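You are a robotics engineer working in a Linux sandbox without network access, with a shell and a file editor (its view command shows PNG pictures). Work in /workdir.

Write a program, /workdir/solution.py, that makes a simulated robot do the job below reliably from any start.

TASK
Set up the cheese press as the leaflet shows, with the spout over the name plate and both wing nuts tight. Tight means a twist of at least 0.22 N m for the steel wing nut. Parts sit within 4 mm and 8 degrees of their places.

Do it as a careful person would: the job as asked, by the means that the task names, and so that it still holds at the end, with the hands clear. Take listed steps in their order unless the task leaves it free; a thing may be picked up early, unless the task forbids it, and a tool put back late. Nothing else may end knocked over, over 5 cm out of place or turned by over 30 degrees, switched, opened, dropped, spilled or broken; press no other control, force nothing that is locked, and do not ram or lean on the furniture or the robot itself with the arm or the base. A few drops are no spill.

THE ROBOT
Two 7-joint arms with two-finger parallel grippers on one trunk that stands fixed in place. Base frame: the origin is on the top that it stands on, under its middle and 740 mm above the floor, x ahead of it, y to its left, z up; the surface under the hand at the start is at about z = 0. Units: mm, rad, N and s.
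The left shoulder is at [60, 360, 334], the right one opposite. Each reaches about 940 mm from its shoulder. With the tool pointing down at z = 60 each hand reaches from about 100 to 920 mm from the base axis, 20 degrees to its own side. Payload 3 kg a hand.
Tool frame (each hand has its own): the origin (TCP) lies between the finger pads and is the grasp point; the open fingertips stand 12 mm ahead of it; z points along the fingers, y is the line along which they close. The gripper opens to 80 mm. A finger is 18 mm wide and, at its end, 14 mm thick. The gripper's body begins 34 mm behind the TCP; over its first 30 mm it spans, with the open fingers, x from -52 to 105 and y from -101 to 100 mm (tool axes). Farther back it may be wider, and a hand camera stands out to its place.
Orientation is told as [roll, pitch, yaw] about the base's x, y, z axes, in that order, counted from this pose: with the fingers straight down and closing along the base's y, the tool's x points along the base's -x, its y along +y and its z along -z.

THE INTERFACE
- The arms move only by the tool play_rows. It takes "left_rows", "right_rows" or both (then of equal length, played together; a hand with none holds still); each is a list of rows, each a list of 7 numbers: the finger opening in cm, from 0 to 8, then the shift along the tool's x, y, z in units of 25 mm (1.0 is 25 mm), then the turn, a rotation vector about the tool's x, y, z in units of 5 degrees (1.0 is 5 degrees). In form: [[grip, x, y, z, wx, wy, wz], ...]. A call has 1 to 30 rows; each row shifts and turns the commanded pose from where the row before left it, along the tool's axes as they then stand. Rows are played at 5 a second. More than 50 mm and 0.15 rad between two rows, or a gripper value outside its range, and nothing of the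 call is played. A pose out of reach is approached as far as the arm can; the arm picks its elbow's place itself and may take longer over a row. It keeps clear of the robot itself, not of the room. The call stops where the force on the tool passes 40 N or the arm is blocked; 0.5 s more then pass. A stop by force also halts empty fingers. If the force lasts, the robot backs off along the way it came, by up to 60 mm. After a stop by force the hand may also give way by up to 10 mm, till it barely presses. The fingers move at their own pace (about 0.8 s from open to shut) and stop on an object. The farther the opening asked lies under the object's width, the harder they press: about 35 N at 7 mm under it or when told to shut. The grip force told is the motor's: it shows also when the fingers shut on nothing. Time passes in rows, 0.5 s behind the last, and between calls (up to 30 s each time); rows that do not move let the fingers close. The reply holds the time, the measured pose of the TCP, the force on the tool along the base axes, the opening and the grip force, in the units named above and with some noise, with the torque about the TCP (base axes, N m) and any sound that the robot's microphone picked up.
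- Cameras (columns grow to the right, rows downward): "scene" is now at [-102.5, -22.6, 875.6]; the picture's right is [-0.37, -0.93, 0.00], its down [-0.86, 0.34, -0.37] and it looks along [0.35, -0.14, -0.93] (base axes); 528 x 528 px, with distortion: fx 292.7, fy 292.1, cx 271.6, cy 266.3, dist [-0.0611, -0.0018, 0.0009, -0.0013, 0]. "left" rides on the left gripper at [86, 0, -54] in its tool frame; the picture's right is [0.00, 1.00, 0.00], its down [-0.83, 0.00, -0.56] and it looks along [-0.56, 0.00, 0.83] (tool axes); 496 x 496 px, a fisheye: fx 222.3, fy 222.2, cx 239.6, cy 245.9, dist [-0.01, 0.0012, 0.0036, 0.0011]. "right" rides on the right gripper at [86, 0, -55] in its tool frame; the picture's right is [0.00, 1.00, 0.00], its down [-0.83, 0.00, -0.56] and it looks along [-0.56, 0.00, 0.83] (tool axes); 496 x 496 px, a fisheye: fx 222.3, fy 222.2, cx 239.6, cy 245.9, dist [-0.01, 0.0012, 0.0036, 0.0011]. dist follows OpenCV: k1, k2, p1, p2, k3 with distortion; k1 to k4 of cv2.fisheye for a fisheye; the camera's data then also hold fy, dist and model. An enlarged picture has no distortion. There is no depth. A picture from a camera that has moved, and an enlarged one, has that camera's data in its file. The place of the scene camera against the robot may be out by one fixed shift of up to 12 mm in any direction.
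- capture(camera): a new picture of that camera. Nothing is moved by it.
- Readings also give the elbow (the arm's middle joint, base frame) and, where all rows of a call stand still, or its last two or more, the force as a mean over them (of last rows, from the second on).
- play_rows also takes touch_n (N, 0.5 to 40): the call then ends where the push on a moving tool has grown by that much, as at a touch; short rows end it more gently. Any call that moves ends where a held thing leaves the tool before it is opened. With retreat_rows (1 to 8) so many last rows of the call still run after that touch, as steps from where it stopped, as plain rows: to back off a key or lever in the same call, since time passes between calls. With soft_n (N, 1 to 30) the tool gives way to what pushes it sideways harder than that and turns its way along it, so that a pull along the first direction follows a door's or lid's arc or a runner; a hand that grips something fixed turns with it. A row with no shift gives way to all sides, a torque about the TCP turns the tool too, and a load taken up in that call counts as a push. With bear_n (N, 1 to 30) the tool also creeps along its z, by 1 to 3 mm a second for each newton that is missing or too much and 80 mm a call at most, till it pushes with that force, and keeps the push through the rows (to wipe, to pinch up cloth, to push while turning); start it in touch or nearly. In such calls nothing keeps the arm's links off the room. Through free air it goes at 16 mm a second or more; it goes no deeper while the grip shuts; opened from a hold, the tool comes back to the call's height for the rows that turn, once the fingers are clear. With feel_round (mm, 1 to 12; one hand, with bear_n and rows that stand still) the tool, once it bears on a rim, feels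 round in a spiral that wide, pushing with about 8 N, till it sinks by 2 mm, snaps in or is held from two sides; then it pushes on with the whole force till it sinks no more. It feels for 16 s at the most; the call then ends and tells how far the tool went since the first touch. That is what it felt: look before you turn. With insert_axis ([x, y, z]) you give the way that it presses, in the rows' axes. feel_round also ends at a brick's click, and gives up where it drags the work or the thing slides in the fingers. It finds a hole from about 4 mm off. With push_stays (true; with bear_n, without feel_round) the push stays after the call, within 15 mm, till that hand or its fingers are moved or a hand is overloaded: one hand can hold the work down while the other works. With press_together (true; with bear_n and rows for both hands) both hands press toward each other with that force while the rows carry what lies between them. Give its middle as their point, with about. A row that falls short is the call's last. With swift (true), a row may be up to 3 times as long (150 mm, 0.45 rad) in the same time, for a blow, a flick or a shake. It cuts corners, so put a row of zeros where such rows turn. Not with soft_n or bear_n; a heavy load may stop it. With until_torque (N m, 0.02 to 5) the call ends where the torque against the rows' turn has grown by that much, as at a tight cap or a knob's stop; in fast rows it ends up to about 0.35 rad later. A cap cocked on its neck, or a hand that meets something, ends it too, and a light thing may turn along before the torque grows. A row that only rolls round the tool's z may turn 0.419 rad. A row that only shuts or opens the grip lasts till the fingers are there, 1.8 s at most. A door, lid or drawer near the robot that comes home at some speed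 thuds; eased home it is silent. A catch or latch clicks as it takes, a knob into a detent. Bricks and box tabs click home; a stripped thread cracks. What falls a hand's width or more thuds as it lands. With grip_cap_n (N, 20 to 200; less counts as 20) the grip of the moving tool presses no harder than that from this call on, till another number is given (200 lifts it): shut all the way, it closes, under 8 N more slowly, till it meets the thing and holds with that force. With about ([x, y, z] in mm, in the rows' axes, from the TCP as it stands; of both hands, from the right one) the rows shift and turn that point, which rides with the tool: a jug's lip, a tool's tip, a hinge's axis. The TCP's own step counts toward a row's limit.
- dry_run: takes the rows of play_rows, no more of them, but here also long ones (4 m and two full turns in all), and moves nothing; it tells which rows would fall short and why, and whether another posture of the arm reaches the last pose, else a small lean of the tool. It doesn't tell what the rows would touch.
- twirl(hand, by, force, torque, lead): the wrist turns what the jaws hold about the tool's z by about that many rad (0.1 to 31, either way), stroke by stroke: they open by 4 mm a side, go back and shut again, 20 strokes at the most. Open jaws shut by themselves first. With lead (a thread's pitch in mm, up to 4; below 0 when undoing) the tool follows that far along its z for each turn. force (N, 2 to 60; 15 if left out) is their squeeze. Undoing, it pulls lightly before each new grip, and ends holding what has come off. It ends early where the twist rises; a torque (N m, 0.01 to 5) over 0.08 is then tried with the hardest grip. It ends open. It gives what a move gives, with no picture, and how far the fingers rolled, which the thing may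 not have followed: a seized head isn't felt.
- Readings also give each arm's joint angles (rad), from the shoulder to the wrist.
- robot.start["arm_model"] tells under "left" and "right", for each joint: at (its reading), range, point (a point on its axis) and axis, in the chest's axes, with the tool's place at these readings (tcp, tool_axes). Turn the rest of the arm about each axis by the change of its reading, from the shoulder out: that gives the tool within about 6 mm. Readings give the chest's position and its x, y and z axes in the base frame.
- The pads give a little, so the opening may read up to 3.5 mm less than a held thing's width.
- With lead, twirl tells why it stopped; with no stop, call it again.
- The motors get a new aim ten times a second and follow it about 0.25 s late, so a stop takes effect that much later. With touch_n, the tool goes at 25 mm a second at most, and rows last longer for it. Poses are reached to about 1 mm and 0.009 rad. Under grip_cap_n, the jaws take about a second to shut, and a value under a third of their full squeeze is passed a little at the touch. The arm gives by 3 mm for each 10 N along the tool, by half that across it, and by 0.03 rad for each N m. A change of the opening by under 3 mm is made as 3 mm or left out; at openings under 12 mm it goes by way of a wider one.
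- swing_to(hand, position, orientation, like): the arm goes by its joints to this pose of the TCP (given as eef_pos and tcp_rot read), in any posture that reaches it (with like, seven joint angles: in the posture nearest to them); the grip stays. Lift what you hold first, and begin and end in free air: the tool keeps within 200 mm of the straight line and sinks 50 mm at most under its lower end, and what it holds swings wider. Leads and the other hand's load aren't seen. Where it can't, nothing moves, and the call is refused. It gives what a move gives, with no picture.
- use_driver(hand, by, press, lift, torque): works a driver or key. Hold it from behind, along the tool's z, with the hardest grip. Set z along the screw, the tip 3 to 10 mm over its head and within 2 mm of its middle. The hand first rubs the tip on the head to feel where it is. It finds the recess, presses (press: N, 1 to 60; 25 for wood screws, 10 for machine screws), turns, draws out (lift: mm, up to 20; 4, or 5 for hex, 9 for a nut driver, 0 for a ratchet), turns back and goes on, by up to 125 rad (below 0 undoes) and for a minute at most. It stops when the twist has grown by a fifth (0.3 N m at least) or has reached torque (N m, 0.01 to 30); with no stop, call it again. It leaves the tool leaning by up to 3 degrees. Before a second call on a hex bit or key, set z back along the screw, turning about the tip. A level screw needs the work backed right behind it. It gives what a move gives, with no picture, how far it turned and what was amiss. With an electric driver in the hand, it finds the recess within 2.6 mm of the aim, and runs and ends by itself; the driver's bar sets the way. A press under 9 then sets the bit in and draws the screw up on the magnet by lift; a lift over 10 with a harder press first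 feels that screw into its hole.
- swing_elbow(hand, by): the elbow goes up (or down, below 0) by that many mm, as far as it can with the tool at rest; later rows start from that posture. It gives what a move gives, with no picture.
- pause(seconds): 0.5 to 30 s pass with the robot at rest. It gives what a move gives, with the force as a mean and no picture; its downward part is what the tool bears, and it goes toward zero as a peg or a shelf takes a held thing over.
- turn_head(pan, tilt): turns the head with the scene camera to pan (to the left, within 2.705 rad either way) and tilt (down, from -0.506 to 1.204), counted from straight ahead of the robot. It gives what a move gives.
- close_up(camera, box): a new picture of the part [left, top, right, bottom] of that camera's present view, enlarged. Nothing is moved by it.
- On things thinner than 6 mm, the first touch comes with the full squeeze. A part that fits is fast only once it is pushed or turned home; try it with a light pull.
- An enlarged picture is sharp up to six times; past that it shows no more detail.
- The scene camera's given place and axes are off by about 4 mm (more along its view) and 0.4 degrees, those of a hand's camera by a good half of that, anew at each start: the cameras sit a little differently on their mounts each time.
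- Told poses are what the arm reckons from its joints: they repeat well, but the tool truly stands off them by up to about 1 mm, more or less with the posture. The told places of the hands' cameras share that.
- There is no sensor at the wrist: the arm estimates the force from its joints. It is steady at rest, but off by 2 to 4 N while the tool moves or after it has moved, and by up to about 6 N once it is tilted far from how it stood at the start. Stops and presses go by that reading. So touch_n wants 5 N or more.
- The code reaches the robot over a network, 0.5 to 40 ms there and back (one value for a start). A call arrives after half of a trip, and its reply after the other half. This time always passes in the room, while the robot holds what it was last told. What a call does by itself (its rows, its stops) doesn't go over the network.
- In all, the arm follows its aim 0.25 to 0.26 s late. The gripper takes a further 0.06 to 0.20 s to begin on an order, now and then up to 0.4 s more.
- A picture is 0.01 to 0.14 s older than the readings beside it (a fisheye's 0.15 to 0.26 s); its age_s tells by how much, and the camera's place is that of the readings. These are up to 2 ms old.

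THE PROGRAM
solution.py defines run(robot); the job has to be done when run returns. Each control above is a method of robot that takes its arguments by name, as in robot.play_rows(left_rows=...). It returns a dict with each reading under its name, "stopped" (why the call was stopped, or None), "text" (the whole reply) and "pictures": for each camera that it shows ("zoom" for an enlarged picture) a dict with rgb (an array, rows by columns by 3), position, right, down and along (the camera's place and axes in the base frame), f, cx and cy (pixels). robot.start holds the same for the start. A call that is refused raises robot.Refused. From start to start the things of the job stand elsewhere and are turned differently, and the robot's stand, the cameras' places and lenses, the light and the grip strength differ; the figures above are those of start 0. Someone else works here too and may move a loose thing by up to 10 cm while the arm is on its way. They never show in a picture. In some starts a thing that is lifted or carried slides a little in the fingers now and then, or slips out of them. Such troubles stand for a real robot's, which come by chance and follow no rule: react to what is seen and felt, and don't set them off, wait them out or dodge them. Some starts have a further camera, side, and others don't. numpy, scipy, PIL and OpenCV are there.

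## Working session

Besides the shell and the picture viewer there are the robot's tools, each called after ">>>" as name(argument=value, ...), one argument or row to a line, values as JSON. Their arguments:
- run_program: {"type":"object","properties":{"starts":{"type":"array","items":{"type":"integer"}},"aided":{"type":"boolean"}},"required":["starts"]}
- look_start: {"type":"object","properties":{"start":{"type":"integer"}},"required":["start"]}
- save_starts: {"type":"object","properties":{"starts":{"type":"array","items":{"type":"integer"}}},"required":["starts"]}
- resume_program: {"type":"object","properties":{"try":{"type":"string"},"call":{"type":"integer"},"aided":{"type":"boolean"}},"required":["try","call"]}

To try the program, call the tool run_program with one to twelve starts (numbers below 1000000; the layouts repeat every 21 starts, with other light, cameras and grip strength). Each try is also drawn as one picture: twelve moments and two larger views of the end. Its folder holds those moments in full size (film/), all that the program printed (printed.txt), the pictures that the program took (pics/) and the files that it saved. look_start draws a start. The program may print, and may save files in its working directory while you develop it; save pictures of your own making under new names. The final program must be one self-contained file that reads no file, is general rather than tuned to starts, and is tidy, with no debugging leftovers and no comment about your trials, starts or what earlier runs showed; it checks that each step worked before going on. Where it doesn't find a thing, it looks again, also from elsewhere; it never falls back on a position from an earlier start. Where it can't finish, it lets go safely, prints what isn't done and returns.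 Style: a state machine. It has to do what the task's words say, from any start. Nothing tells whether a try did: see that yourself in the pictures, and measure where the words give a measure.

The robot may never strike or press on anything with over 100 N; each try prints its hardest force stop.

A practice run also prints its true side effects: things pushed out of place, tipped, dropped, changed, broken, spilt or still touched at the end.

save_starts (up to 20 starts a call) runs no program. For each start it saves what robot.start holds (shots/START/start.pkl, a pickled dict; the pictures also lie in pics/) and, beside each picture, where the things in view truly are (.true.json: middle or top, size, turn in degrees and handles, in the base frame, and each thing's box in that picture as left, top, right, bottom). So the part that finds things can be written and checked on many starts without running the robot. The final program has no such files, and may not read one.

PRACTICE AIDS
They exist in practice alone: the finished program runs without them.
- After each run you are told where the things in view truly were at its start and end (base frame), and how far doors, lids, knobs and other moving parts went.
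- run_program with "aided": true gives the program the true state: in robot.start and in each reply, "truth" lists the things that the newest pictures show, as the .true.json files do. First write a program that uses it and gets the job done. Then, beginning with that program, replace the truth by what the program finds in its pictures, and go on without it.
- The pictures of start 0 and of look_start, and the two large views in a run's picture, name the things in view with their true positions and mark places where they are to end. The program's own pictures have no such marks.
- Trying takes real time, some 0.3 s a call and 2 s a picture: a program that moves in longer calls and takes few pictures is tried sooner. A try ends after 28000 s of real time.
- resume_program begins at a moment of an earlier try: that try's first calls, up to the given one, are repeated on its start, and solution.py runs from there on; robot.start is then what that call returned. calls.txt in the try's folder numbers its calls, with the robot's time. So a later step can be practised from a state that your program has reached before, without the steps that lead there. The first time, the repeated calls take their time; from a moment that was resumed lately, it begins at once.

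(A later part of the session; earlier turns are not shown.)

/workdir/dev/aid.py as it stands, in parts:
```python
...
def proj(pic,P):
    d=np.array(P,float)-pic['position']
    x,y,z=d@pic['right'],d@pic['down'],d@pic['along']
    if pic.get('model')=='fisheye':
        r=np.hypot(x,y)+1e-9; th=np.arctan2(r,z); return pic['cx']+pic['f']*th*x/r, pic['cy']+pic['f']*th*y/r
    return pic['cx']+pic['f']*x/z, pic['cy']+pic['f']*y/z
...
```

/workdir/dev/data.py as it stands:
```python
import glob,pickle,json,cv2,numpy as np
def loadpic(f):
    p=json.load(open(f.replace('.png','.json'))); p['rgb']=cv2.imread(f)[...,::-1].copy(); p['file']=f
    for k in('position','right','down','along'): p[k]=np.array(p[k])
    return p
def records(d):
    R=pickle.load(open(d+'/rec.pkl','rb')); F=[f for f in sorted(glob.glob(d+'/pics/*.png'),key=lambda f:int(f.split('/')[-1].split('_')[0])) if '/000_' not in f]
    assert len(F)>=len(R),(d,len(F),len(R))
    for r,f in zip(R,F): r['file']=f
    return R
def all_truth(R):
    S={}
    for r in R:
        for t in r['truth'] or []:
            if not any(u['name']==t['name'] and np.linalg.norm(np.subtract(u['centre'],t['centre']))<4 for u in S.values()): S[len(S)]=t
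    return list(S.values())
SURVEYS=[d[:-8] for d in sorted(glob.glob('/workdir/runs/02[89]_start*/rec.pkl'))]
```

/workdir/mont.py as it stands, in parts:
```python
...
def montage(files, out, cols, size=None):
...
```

```bash
cd /workdir; for d in runs/030_*; do echo $d; grep -E '^(!|LATE)|heard|left the tool' $d/log.txt | grep -v '^!contact\|^!placed' | sed -e 's/^!REL //' -e 's/press //; s/drip //; s/curd //; s/ disc//; s/ block//' | cut -c1-170 | awk '/^lifted/{printf "%s | ",$0; next} {print}' | sed -e 's/None//; s/lifted //; s/over  *[a-z]* [0-9.]* //'; done
```

```text
runs/030_start26
tray 4.5 ([3.0, 76.9, 12.6], 1, 18, 4.5)  | ([2.1, 77.7, 13.7], 1, 18, 4.5)
hoop 3.6 ([-0.0, -43.2, 33.0], 0, 75, 3.6)  | ([-0.3, -43.9, 32.6], 0, 75, 3.6)
follower 22.8 ([-0.4, -0.6, 12.6], 0, 76, 22.8)  | ([-0.6, -0.8, 12.0], 0, 75, 22.8)
pusher 40.5 ([0.0, 0.0, 15.6], 1, 75, 40.5)  | ([-0.8, -0.2, 15.4], 1, 75, 40.5)
!FAIL beam min() iterable argument is empty
runs/030_start29
tray 4.5 ([5.3, 50.2, 11.3], 0, 155, 4.5)  | ([5.6, 50.4, 11.0], 1, 155, 4.5)
hoop 3.6 ([-0.2, -44.8, 32.8], 0, 150, 3.6)  | ([0.2, -43.8, 33.1], 0, 150, 3.6)
follower 23.0 ([-3.8, -0.2, 11.8], 0, -90, 23.0)  | ([-3.1, -0.8, 11.4], 0, -90, 23.0)
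pusher 40.6 ([-0.5, -1.2, 15.8], 0, -105, 40.6)  | ([0.8, -0.4, 16.6], 0, -105, 40.6)
beam 33.9 ([-1.6, 0.0, 5.4], 0, 180, 33.9)  | ([-1.9, -0.6, 4.9], 0, 180, 33.9)
spring 16.5 ([-7.2, -0.8, 10.8], 0, 156, 16.5)  | ([-6.9, -0.8, 10.9], 0, 156, 16.5)
spring 17.6 ([-3.8, -0.6, 12.2], 0, 90, 17.6)  | ([-3.6, -0.6, 12.6], 0, 90, 17.6)
runs/030_start30
tray 4.5 ([4.7, 50.7, 13.2], 1, 153, 4.5)  |   #34 swing l t22.3 p[408.9, -22.8, 185.0] r[-0.002, 0.0, 0.319] F[0.9, 0.2, 0.6] T[-0.01, -0.02, -0.01] g0.0/23  ['heard: thud', 'stopped (left hand): the held thing lef
!TROUBLE tray the left arm was stopped: stopped (left hand): the held thing left the tool; the commanded pose is now the measured one [408.9 -22.8 185. ]
!AT [([384.0, 24.0, 10.0], -8.0, 0, [0.0, 20.0])]
runs/030_start35
tray 2.9 ([-5.5, -74.3, 13.1], 1, -146, 2.9)  | ([-5.1, -74.4, 13.3], 1, -146, 2.9)
hoop 3.7 ([0.3, 44.5, 31.9], 0, 15, 3.7)  | ([-0.1, 43.7, 32.5], 0, 15, 3.7)
follower 22.9 ([1.2, 0.6, 13.1], 0, 15, 22.9)  | ([1.3, 0.1, 12.6], 0, 16, 22.9)
pusher 40.7 ([-0.5, 0.2, 16.1], 0, 105, 40.7)  | ([-0.3, 0.7, 15.7], 0, 105, 40.7)
beam 34.1 ([-1.8, -0.1, 5.9], 0, -180, 34.1)  | ([-1.7, -0.2, 5.4], 0, 180, 34.1)
spring 16.5 ([2.3, 0.4, 12.5], 0, -20, 16.5)  | ([2.6, 0.2, 12.7], 0, -20, 16.5)
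spring 16.5 ([-0.5, 0.3, 12.8], 0, 110, 16.5)  | ([-0.6, 0.2, 13.2], 0, 110, 16.5)
runs/030_start38
tray 2.8 ([-5.8, -75.6, 12.9], 1, -146, 2.8)  | ([-5.2, -74.7, 14.1], 1, -146, 2.8)
hoop 3.7 ([0.2, -44.1, 32.1], 0, 30, 3.7)  | ([0.2, -43.9, 33.2], 1, 33, 3.1)
follower 22.9 ([-1.3, 0.2, 12.2], 0, 76, 22.9)  | ([-0.3, 0.1, 12.2], 0, 76, 22.9)
  #103 play_ r t107.3 p[163.2, 140.6, 114.2] r[0.003, 0.302, 0.592] F[1.0, 0.9, -0.5] T[-0.13, 0.02, 0.09] g3.7/0  ['stopped in row 7 (right hand): the held thing left th
pusher 40.6 ([-105.9, 1.9, 64.6], 90, -91, 3.7) stopped in row 7 (right hand): the held thing left the tool; the commanded pose is now the measured one | runs/030_start39
tray 4.6 ([-5.4, -50.3, 12.6], 1, -26, 4.6)  | !TROUBLE tray the left arm cannot get there [166.7  88.  112.7]
!AT [([174.0, 38.0, 100.0], 156.0, 1, [88.0, 111.0])]
runs/030_start43
LATE
!MOVED tray [-11.76  74.02   0.  ] -0.01745329251994332 0
!FAIL tray min() iterable argument is empty
runs/030_start45
tray 3.0 ([-6.3, -74.8, 12.8], 1, -146, 3.0)  | !TROUBLE tray the left arm cannot get there [275.8 442.3 111.8]
!AT [([342.0, 407.0, 99.0], 91.0, 1, [87.0, 110.0])]
runs/030_start48
!FAIL tray min() iterable argument is empty
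runs/030_start52
tray 4.5 ([-9.8, 75.6, 14.0], 1, -30, 4.1)  | ([-10.3, 75.2, 14.5], 2, -32, 3.6)
hoop 3.6 ([-0.3, 43.8, 32.6], 0, 150, 3.6)  | ([-0.3, 43.6, 33.3], 0, 150, 3.6)
!FAIL follower min() iterable argument is empty
runs/030_start54
!FAIL tray min() iterable argument is empty
runs/030_start57
tray 4.7 ([-6.0, -50.4, 12.1], 1, -25, 4.7)  | ([-5.7, -50.8, 13.0], 1, -25, 4.7)
hoop 4.0 ([0.3, -44.4, 32.6], 0, -106, 4.0)  | ([0.4, -44.6, 31.9], 0, -106, 4.0)
follower 23.2 ([0.3, 0.1, 13.0], 0, -134, 23.2)  | ([-0.1, 0.2, 13.0], 0, -135, 23.2)
pusher 41.9 ([-4.4, -0.0, 15.1], 0, -120, 41.9)  | ([-5.1, 0.1, 15.5], 0, -120, 41.9)
beam 34.0 ([-2.7, 0.3, 5.1], 0, 0, 34.0)  | ([-2.8, 0.1, 5.3], 0, 0, 34.0)
spring 17.1 ([-6.3, 0.8, 10.9], 0, -29, 17.1)  | ([-5.6, 0.9, 10.8], 0, -29, 16.9)
spring 16.6 ([3.3, 0.2, 11.8], 0, 70, 16.6)  | ([4.2, -0.6, 12.2], 1, 70, 16.6)
```

```bash
cd /workdir; sed -i "s#02\[89\]_start#0[23][890]_start#" dev/data.py; cat > dev/t1.py <<'EOF'
import sys; sys.path[:0]=['/workdir','/workdir/dev']
from data import *; from pv import proj; from mont import montage
def mosaic(R,cam):
    X,Y=np.meshgrid(np.arange(-80,800,1.),np.arange(950,-850,-1.)); P=np.stack([X,Y,0*X],-1); out=np.zeros(X.shape+(3,),np.uint8)
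    pics=[loadpic(r['file']) for r in R if r['cam']==cam and r['tag'] in('park','tile')]
    for p in sorted(pics,key=lambda p:p['f']):
        uv=proj(p,P).astype(np.float32); ok=(uv>1).all(-1)&(uv<494).all(-1)&((P-p['position'])@p['along']>0)
        out[ok]=cv2.remap(p['rgb'],uv[...,0],uv[...,1],cv2.INTER_LINEAR)[ok]
    return out,[round(p['f']) for p in pics]
ims=[]
for d in (SURVEYS[0],SURVEYS[9],SURVEYS[-1]):
    for cam in('left','right'):
        m,f=mosaic(records(d),cam); print(f); ims.append(cv2.resize(m.transpose(1,0,2)[::-1,:,::-1],None,fx=.45,fy=.45,interpolation=cv2.INTER_AREA))
montage(ims,'pics/m1.png',2); print(len(SURVEYS))
EOF
python dev/t1.py
```

```text
[222, 246, 494, 500, 488, 705, 710]
[222, 246, 489, 500, 496, 712, 710]
[222, 246, 491, 500, 495, 712, 710]
[222, 245, 485, 497, 489, 709, 710]
[222, 246, 484, 497, 488, 705, 711]
[222, 246, 489, 497, 489, 705, 710]
25
```

View /workdir/pics/m1.png

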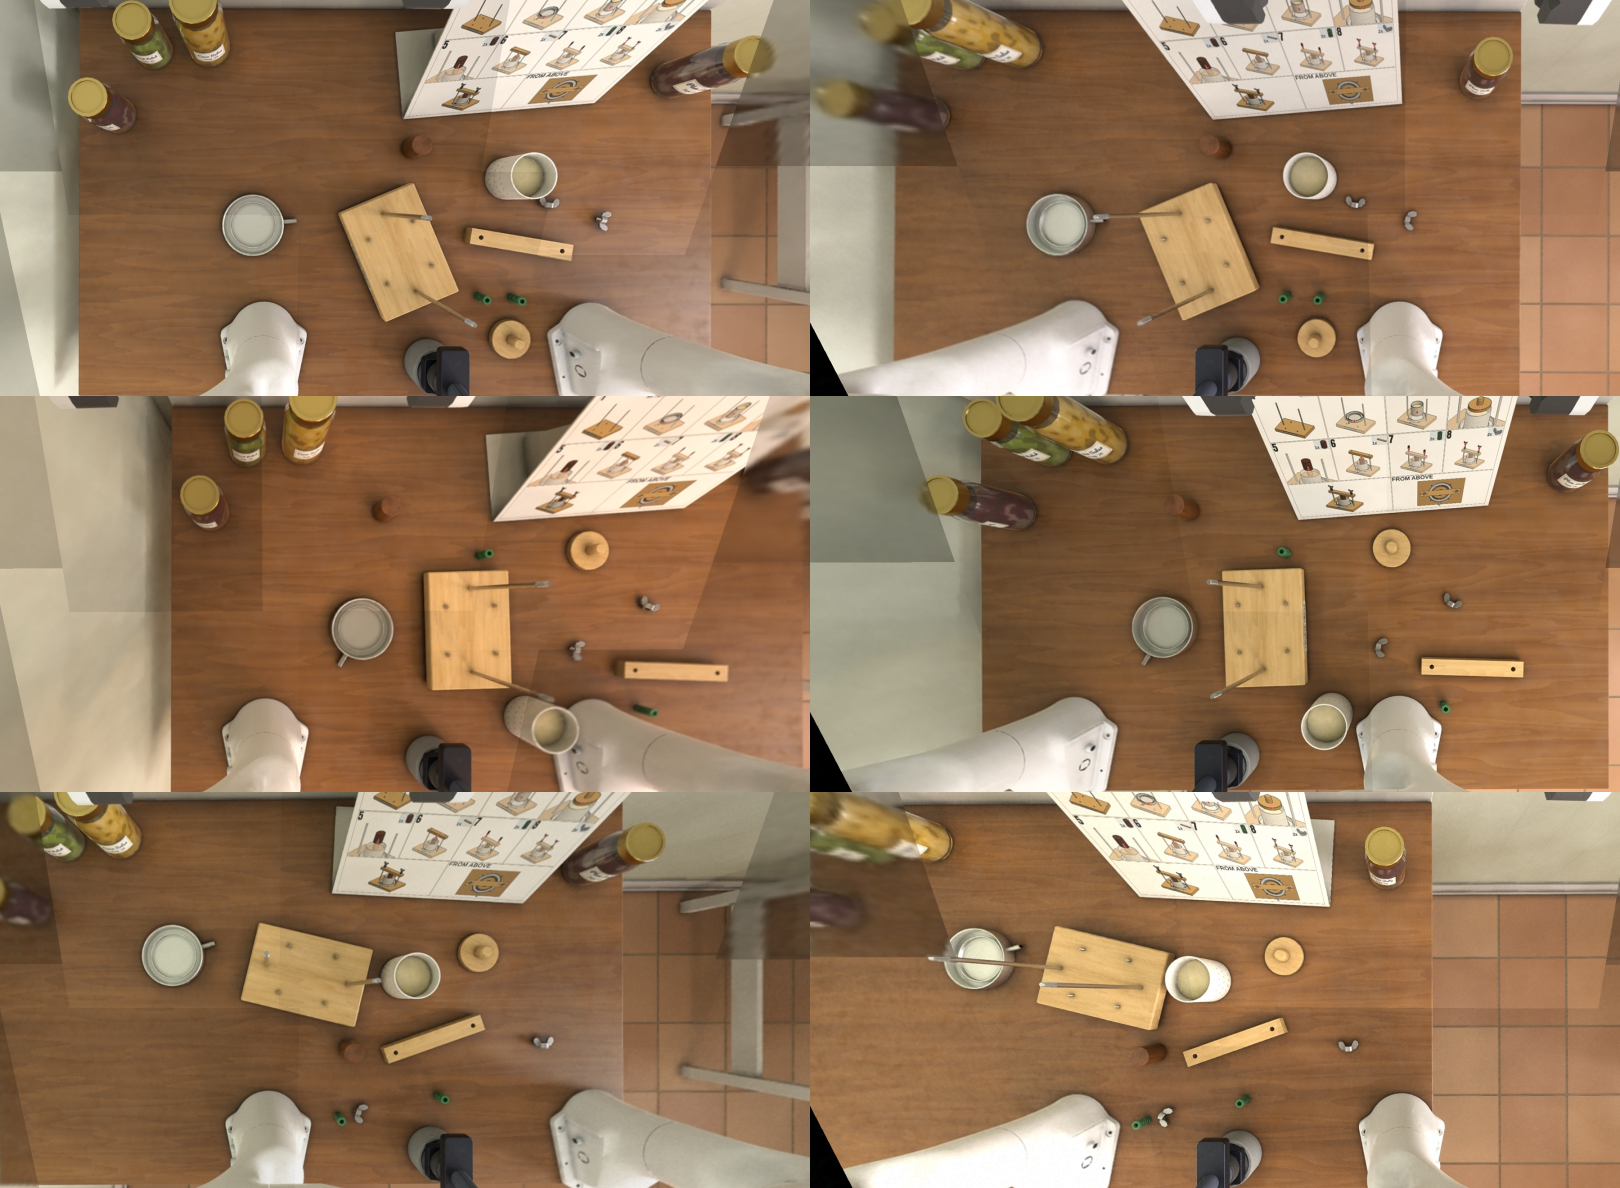

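```bash
cd /workdir && ls -la . src dev && cat mk.sh && wc -l src/* dev/*.py
```

```text
.:
total 92
drwxr-xr-x  8 agent agent  4096 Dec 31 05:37 .
drwxr-xr-x 22 root  root   4096 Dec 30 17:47 ..
drwxr-xr-x  2 agent agent  4096 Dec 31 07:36 dev
-rw-r--r--  1 agent agent   133 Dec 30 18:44 last.sh
-rw-r--r--  1 agent agent  2037 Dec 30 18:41 lay.py
-rw-r--r--  1 agent agent   102 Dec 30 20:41 mk.sh
-rw-r--r--  1 agent agent   817 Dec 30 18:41 mont.py
drwxr-xr-x  2 agent agent  4096 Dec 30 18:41 pics
drwxr-xr-x 56 agent agent  4096 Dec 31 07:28 runs
drwxr-xr-x 22 agent agent  4096 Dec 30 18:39 shots
-rw-r--r--  1 agent agent 38795 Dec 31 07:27 solution.py
drwxr-xr-x  2 agent agent  4096 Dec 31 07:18 src
drwxr-xr-x  3 agent agent  4096 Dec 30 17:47 start0
-rw-r--r--  1 agent agent   677 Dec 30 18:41 summ.py

dev:
total 124
drwxr-xr-x 2 agent agent 4096 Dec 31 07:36 .
drwxr-xr-x 8 agent agent 4096 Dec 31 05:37 ..
-rw-r--r-- 1 agent agent 3811 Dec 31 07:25 aid.py
-rw-r--r-- 1 agent agent  732 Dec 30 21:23 an1.py
-rw-r--r-- 1 agent agent 1206 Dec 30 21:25 an2.py
-rw-r--r-- 1 agent agent 2680 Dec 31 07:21 c1.py
-rw-r--r-- 1 agent agent 6425 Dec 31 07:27 c2.py
-rw-r--r-- 1 agent agent  844 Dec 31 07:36 data.py
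-rw-r--r-- 1 agent agent 1413 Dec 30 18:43 e1.py
-rw-r--r-- 1 agent agent 1422 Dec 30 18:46 e2.py
-rw-r--r-- 1 agent agent 1941 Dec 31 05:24 e3.py
-rw-r--r-- 1 agent agent  733 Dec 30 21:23 e4.py
-rw-r--r-- 1 agent agent 1079 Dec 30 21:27 e5.py
-rw-r--r-- 1 agent agent 3109 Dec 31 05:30 e7.py
-rw-r--r-- 1 agent agent 6894 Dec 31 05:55 e8.py
-rw-r--r-- 1 agent agent 7652 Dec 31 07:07 e9.py
-rw-r--r-- 1 agent agent 2349 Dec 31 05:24 exp.py
-rw-r--r-- 1 agent agent 3379 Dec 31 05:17 feas.py
-rw-r--r-- 1 agent agent 1258 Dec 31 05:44 feas2.py
-rw-r--r-- 1 agent agent 1063 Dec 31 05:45 feas3.py
-rw-r--r-- 1 agent agent  797 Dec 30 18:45 k1.py
-rw-r--r-- 1 agent agent  697 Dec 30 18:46 k2.py
-rw-r--r-- 1 agent agent 2152 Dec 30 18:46 kin0.py
-rw-r--r-- 1 agent agent 6417 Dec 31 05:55 nutx.py
-rw-r--r-- 1 agent agent 1834 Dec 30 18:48 pv.py
-rw-r--r-- 1 agent agent  920 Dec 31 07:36 t1.py
-rw-r--r-- 1 agent agent 3360 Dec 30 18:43 x0.py

src:
total 44
drwxr-xr-x 2 agent agent 4096 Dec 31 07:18 .
drwxr-xr-x 8 agent agent 4096 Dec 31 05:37 ..
-rw-r--r-- 1 agent agent 3098 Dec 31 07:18 a_head.py
-rw-r--r-- 1 agent agent 8653 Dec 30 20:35 b_kin.py
-rw-r--r-- 1 agent agent 4520 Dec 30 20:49 c_hand.py
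-rw-r--r-- 1 agent agent 9939 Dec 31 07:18 d_plan.py
cat src/a_head.py src/b_kin.py src/c_hand.py src/d_plan.py dev/aid.py dev/exp.py dev/$1 > solution.py
  106 src/a_head.py
  153 src/b_kin.py
  108 src/c_hand.py
  185 src/d_plan.py
   64 dev/aid.py
   11 dev/an1.py
   18 dev/an2.py
   42 dev/c1.py
   83 dev/c2.py
   17 dev/data.py
   36 dev/e1.py
   30 dev/e2.py
   24 dev/e3.py
   14 dev/e4.py
   25 dev/e5.py
   34 dev/e7.py
   76 dev/e8.py
   91 dev/e9.py
   30 dev/exp.py
   51 dev/feas.py
   17 dev/feas2.py
   16 dev/feas3.py
   18 dev/k1.py
   14 dev/k2.py
   41 dev/kin0.py
   66 dev/nutx.py
   36 dev/pv.py
   14 dev/t1.py
   66 dev/x0.py
 1486 total
```

```bash
cd /workdir && cat src/a_head.py src/b_kin.py
```

```text
"""Sets up the cheese press: tray, hoop, follower, pusher, beam, two springs and two wing nuts.

Units are mm, rad and N; poses are (position, rotation matrix) in the base frame.
"""
from dataclasses import dataclass

import cv2
import numpy as np
from scipy import ndimage
from scipy.optimize import least_squares
from scipy.spatial.transform import Rotation

# ---------------------------------------------------------------------------------------------
# Sizes of the parts
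# ---------------------------------------------------------------------------------------------
BOARD_HALF, BOARD_TOP = (125.0, 85.0), 32.0
ROD_X, ROD_R, ROD_TOP = 88.0, 4.0, 220.0
PEG_XY = 51.0
TRAY_R, TRAY_TOP, TRAY_FLOOR, SPOUT_END = 66.0, 20.0, 4.0, 94.0
HOOP_R, HOOP_WALL, HOOP_TOP, CURD_TOP = 46.0, 3.0, 75.0, 48.0
DISC_R, DISC_TOP, KNOB_R, KNOB_TOP = 41.5, 12.0, 11.5, 35.0
PUSHER_R, PUSHER_TOP = 21.0, 52.0
BEAM_HALF, BEAM_TOP, BEAM_HOLE_R = (110.0, 17.0), 22.0, 5.0
SPRING_R, SPRING_BORE_R, SPRING_TOP = 9.0, 4.7, 32.0
BOSS_R, BOSS_TOP, WING_TIP, WING_GRIP, WING_TOP = 8.5, 11.5, 21.0, 16.5, 23.0

UP = np.array([0.0, 0.0, 1.0])
TOOL_DOWN = np.diag([-1.0, 1.0, -1.0])


class Trouble(Exception):
    """A step did not work; the state machine decides what to try next."""


class Refusal(Trouble):
    """The robot refused a call, and nothing moved."""


# ---------------------------------------------------------------------------------------------
# Geometry
# ---------------------------------------------------------------------------------------------
def turn(axis, angle):
    return Rotation.from_rotvec(np.asarray(axis, float) * angle).as_matrix()


def yawed(angle):
    return turn(UP, angle)


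def tool_down(yaw, lean=0.0):
    """Fingers down; a positive lean lifts the camera and swings the fingers toward its side."""
    return yawed(yaw) @ TOOL_DOWN @ turn((0, 1, 0), lean)


def turn_between(a, b):
    """The rotation vector from a to b, in the axes of a."""
    return Rotation.from_matrix(a.T @ b).as_rotvec()


def wrap(angle, period=2 * np.pi):
    return (angle + period / 2) % period - period / 2


def heading(vector):
    return np.arctan2(vector[1], vector[0])


def unit(vector):
    return vector / np.linalg.norm(vector, axis=-1, keepdims=True)


def at_height(point, z):
    return np.array([point[0], point[1], z], float)


def circle(radius, z, count, x=0.0, y=0.0):
    angle = np.arange(count) * 2 * np.pi / count
    return np.column_stack([x + radius * np.cos(angle), y + radius * np.sin(angle), np.full(count, z)])


@dataclass
class Pose:
    p: np.ndarray
    R: np.ndarray

    def __matmul__(self, other):
        return Pose(self.p + self.R @ other.p, self.R @ other.R)

    def apply(self, points):
        return np.asarray(points, float) @ self.R.T + self.p

    def inverse(self):
        return Pose(-self.R.T @ self.p, self.R.T)

    def shifted(self, by):
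        return Pose(self.p + by, self.R)

    @property
    def yaw(self):
        return heading(self.R[:, 0])


def flat(x, y, z=0.0, yaw=0.0):
    return Pose(np.array([x, y, z], float), yawed(yaw))


# ---------------------------------------------------------------------------------------------
# The arms: kinematics and shape (the right arm at zero readings; the left is its mirror image)
# ---------------------------------------------------------------------------------------------
SHOULDER = np.array([60.0, -360.0, 334.0])
JOINT_POINTS = np.array([[0, 0, 0], [0, 0, 0], [0, 0, 316], [82.5, 0, 316], [0, 0, 700], [0, 0, 700],
                         [-88, 0, 807]])
JOINT_AXES = np.array([[0, 0, 1], [0, 1, 0]] * 3 + [[0, 0, 1]], float)
TCP_AT_ZERO = np.array([-88.0, 0.0, 907.0])
# Balls that fill the links: joint, centre, radius.
LINK_BALLS = np.array([
    (0, 0, -80, 0, 56), (0, 0, -30, 0, 58), (0, 0, -35, -70, 58), (0, 0, 0, -130, 58),
    (1, 0, 30, 0, 58), (1, 0, 80, 0, 56), (1, 0, 35, 70, 58), (1, 0, 0, 130, 58), (1, 0, 0, 180, 57),
    (2, 0, 0, 235, 58), (2, 40, 35, 280, 56), (2, 82, 60, 316, 56), (2, 82, 20, 316, 56),
    (3, 82, -20, 316, 56), (3, 82, -60, 316, 56), (3, 40, -35, 350, 56), (3, 0, 0, 400, 58),
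    (4, 0, 0, 455, 58), (4, 0, 20, 500, 54), (4, 0, 62, 545, 42), (4, 0, 82, 590, 36),
    (4, 0, 88, 635, 38), (4, 0, 82, 700, 50), (4, 0, 35, 700, 50),
    (5, 0, -5, 700, 50), (5, -45, 0, 700, 44), (5, -88, 0, 662, 48), (5, -88, 0, 700, 47),
    (5, -88, 0, 738, 46), (6, -88, 0, 772, 47)], float)
# Balls that fill the gripper, in its tool frame: body, its edges, plugs, rear box and camera.
HAND_BALLS = np.array(
    [(0, y, z, 22) for y in np.linspace(-80, 80, 7) for z in (-56, -88)]
    + [(x, y, -42, 8) for x in (-12, 12) for y in np.linspace(-93, 93, 7)]
    + [(0, -66, -128, 23), (0, 66, -128, 23), (0, -90, -112, 15), (0, 90, -112, 15)]
    + [(-42, y, z, 11) for y in (-7, 7) for z in (-53, -72)]
    + [(95, 0, -66, 19), (74, 0, -77, 8), (60, 0, -83, 8), (46, 0, -89, 8)], float)
# One finger: x, distance out from its pad, z, radius.
FINGER_BALLS = np.array([(-3, 7, 5, 7), (3, 7, 5, 7), (0, 8, -6, 9), (0, 13, -16, 11), (0, 16, -27, 12)], float)


class Chain:
    """Kinematics of one arm, for many postures at once."""

    def __init__(self, side, limits):
        self.mirror = np.array([1.0, 1.0 if side == "right" else -1.0, 1.0])
        self.shoulder = SHOULDER * self.mirror
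        self.points = JOINT_POINTS * self.mirror + self.shoulder
        self.axes = JOINT_AXES * self.mirror * self.mirror[1]
        self.tcp = TCP_AT_ZERO * self.mirror + self.shoulder
        self.low, self.high = np.array(limits, float).T

    def links(self, q):
        rot, shift = np.tile(np.eye(3), (len(q), 1, 1)), np.zeros((len(q), 3))
        rots, shifts = [], []
        for joint, (point, axis) in enumerate(zip(self.points, self.axes)):
            skew = np.cross(np.eye(3), axis)
            angle = q[:, joint, None, None]
            step = np.eye(3) + np.sin(angle) * skew + (1 - np.cos(angle)) * (skew @ skew)
            shift = shift + np.einsum("nij,nj->ni", rot, point - step @ point)
            rot = rot @ step
            rots.append(rot)
            shifts.append(shift)
        return np.stack(rots, 1), np.stack(shifts, 1)

    def tool(self, q):
        rots, shifts = self.links(q)
        return rots[:, 6] @ self.tcp + shifts[:, 6], rots[:, 6]

    def pose(self, q):
        p, rot = self.tool(q[None])
        return Pose(p[0], rot[0])

    def balls(self, q, carried):
        """Centres of the link balls, followed by those of the balls carried in the tool frame."""
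        rots, shifts = self.links(q)
        link = LINK_BALLS[:, 0].astype(int)
        centres = LINK_BALLS[:, 1:4] * self.mirror + self.shoulder
        arm = np.einsum("nkij,kj->nki", rots[:, link], centres) + shifts[:, link]
        tool = (carried[:, :3] + self.tcp) @ rots[:, 6].transpose(0, 2, 1) + shifts[:, 6, None]
        return np.concatenate([arm, tool], 1)

    def solve(self, q, p, rot, steps):
        """Least-motion steps from the postures q toward the poses; tells which have arrived."""
        for step in range(steps + 1):
            rots, shifts = self.links(q)
            tip = rots[:, 6] @ self.tcp + shifts[:, 6]
            off = Rotation.from_matrix(rot @ rots[:, 6].transpose(0, 2, 1)).as_rotvec()
            error = np.hstack([(p - tip) / 300, off])
            if step == steps:
                return q, np.linalg.norm(error, axis=1) < 2e-3
            axes = np.einsum("nkij,kj->nki", rots, self.axes)
            levers = tip[:, None] - np.einsum("nkij,kj->nki", rots, self.points) - shifts
            jac = np.concatenate([np.cross(axes, levers) / 300, axes], 2)
            weights = np.linalg.solve(jac.transpose(0, 2, 1) @ jac + 1e-3 * np.eye(6), error[..., None])
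            change = (jac @ weights)[..., 0]
            change /= np.maximum(1, np.abs(change).max(1, keepdims=True) / 0.5)
            q = np.clip(q + change, self.low, self.high)

    def guesses(self, p, rot):
        """Postures from which to solve for each pose, and the pose that each is meant for.

        The elbow is up or swung to either side; close to the shoulder the forearm is also rolled.
        """
        wrist = (p - 207 * rot[:, :, 2] - self.shoulder) * self.mirror
        radius = np.hypot(wrist[:, 0], wrist[:, 1])
        plain = [(swing, np.nan) for swing in (0, -0.4, 0.4, -0.8, 0.8, -1.25, 1.25, -1.7, 1.7)]
        rolled = [(swing, roll) for swing in (0, -0.5, 0.5) for roll in (-2.5, -1.8, -1.0, 1.0, 1.8, 2.5)]
        index, swing, roll = np.array([(k, *seed) for k in range(len(p))
                                       for seed in (plain + rolled if radius[k] < 400 else plain)]).T
        index, free = index.astype(int), np.isnan(roll)
        q = np.zeros((len(index), 7))
        q[:, 0] = np.arctan2(wrist[index, 1], wrist[index, 0]) + swing
        q[:, 0] -= np.where(free, 0, np.arctan2(88 * np.sin(roll), radius[index] - 88 * np.cos(roll)))
        q[:, 1] = np.where(free, (radius[index] - 480) / 330, 0.1)
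        q[:, 2] = -swing
        q[:, 3] = np.where(free, np.clip(2.35 - 1.3 * q[:, 1], 0.8, 2.9), 2.9)
        q = np.clip(q, self.low, self.high)
        mirror = np.diag(self.mirror)
        rest = mirror @ self.links(q)[0][:, 3].transpose(0, 2, 1) @ rot[index] @ mirror
        q[:, 4] = np.where(free, np.arctan2(rest[:, 1, 2], rest[:, 0, 2]), roll)
        q[:, 4] -= np.where(free & (np.abs(q[:, 4]) > 2.0) & (rest[:, 2, 2] > 0.75), np.pi * np.sign(q[:, 4]), 0)
        rest = Rotation.from_rotvec(-q[:, 4, None] * UP).as_matrix() @ rest
        q[:, 5] = np.arctan2(rest[:, 0, 2], rest[:, 2, 2])
        middle = (self.low[6] + self.high[6]) / 2
        q[:, 6] = middle + wrap(np.arctan2(rest[:, 1, 0], rest[:, 1, 1]) - middle)
        return np.clip(q, self.low, self.high), index

    def follow(self, q, p, rot, count):
        """The postures that straight rows from q to the poses pass through, and which get there."""
        start, start_rot = self.tool(q)
        spin = Rotation.from_matrix(start_rot.transpose(0, 2, 1) @ rot).as_rotvec()
        path, reached = [q], np.ones(len(q), bool)
        for part in np.arange(1, count + 1) / count:
            aim = start_rot @ Rotation.from_rotvec(spin * part).as_matrix()
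            q, there = self.solve(q, start + (p - start) * part, aim, 3)
            path.append(q)
            reached &= there
        return np.stack(path, 1), reached

    def slack(self, q):
        """How far each posture is from a joint's end or from the stretched arm."""
        return np.minimum(np.minimum(q - self.low, self.high - q).min(-1), q[..., 3] - 0.62)


def prism(x, y, z0, z1, radius, half=(0.0, 0.0), yaw=0.0):
    """An upright solid whose plan is a rectangle grown by the radius."""
    return (x, y, yaw, half[0], half[1], radius, z0, z1)


def prism_distance(points, prisms):
    """Distance from each point to the nearest of the prisms."""
    nearest = np.full(points.shape[:-1], 1e3, np.float32)
    x, y, z = np.moveaxis(points.astype(np.float32), -1, 0)
    for cx, cy, yaw, hx, hy, radius, z0, z1 in np.array(prisms, np.float32).reshape(-1, 8):
        close = (z < z1 + 110) & (np.abs(x - cx) < hx + hy + radius + 110) & (np.abs(y - cy) < hx + hy + radius + 110)
        dx, dy, dz = x[close] - cx, y[close] - cy, np.maximum(z0 - z[close], z[close] - z1)
        u = np.abs(dx * np.cos(yaw) + dy * np.sin(yaw)) - hx
        v = np.abs(dy * np.cos(yaw) - dx * np.sin(yaw)) - hy
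        side = np.hypot(np.maximum(u, 0), np.maximum(v, 0)) + np.minimum(np.maximum(u, v), 0) - radius
        distance = np.hypot(np.maximum(side, 0), np.maximum(dz, 0)) + np.minimum(np.maximum(side, dz), 0)
        nearest[close] = np.minimum(nearest[close], distance)
    return nearest
```

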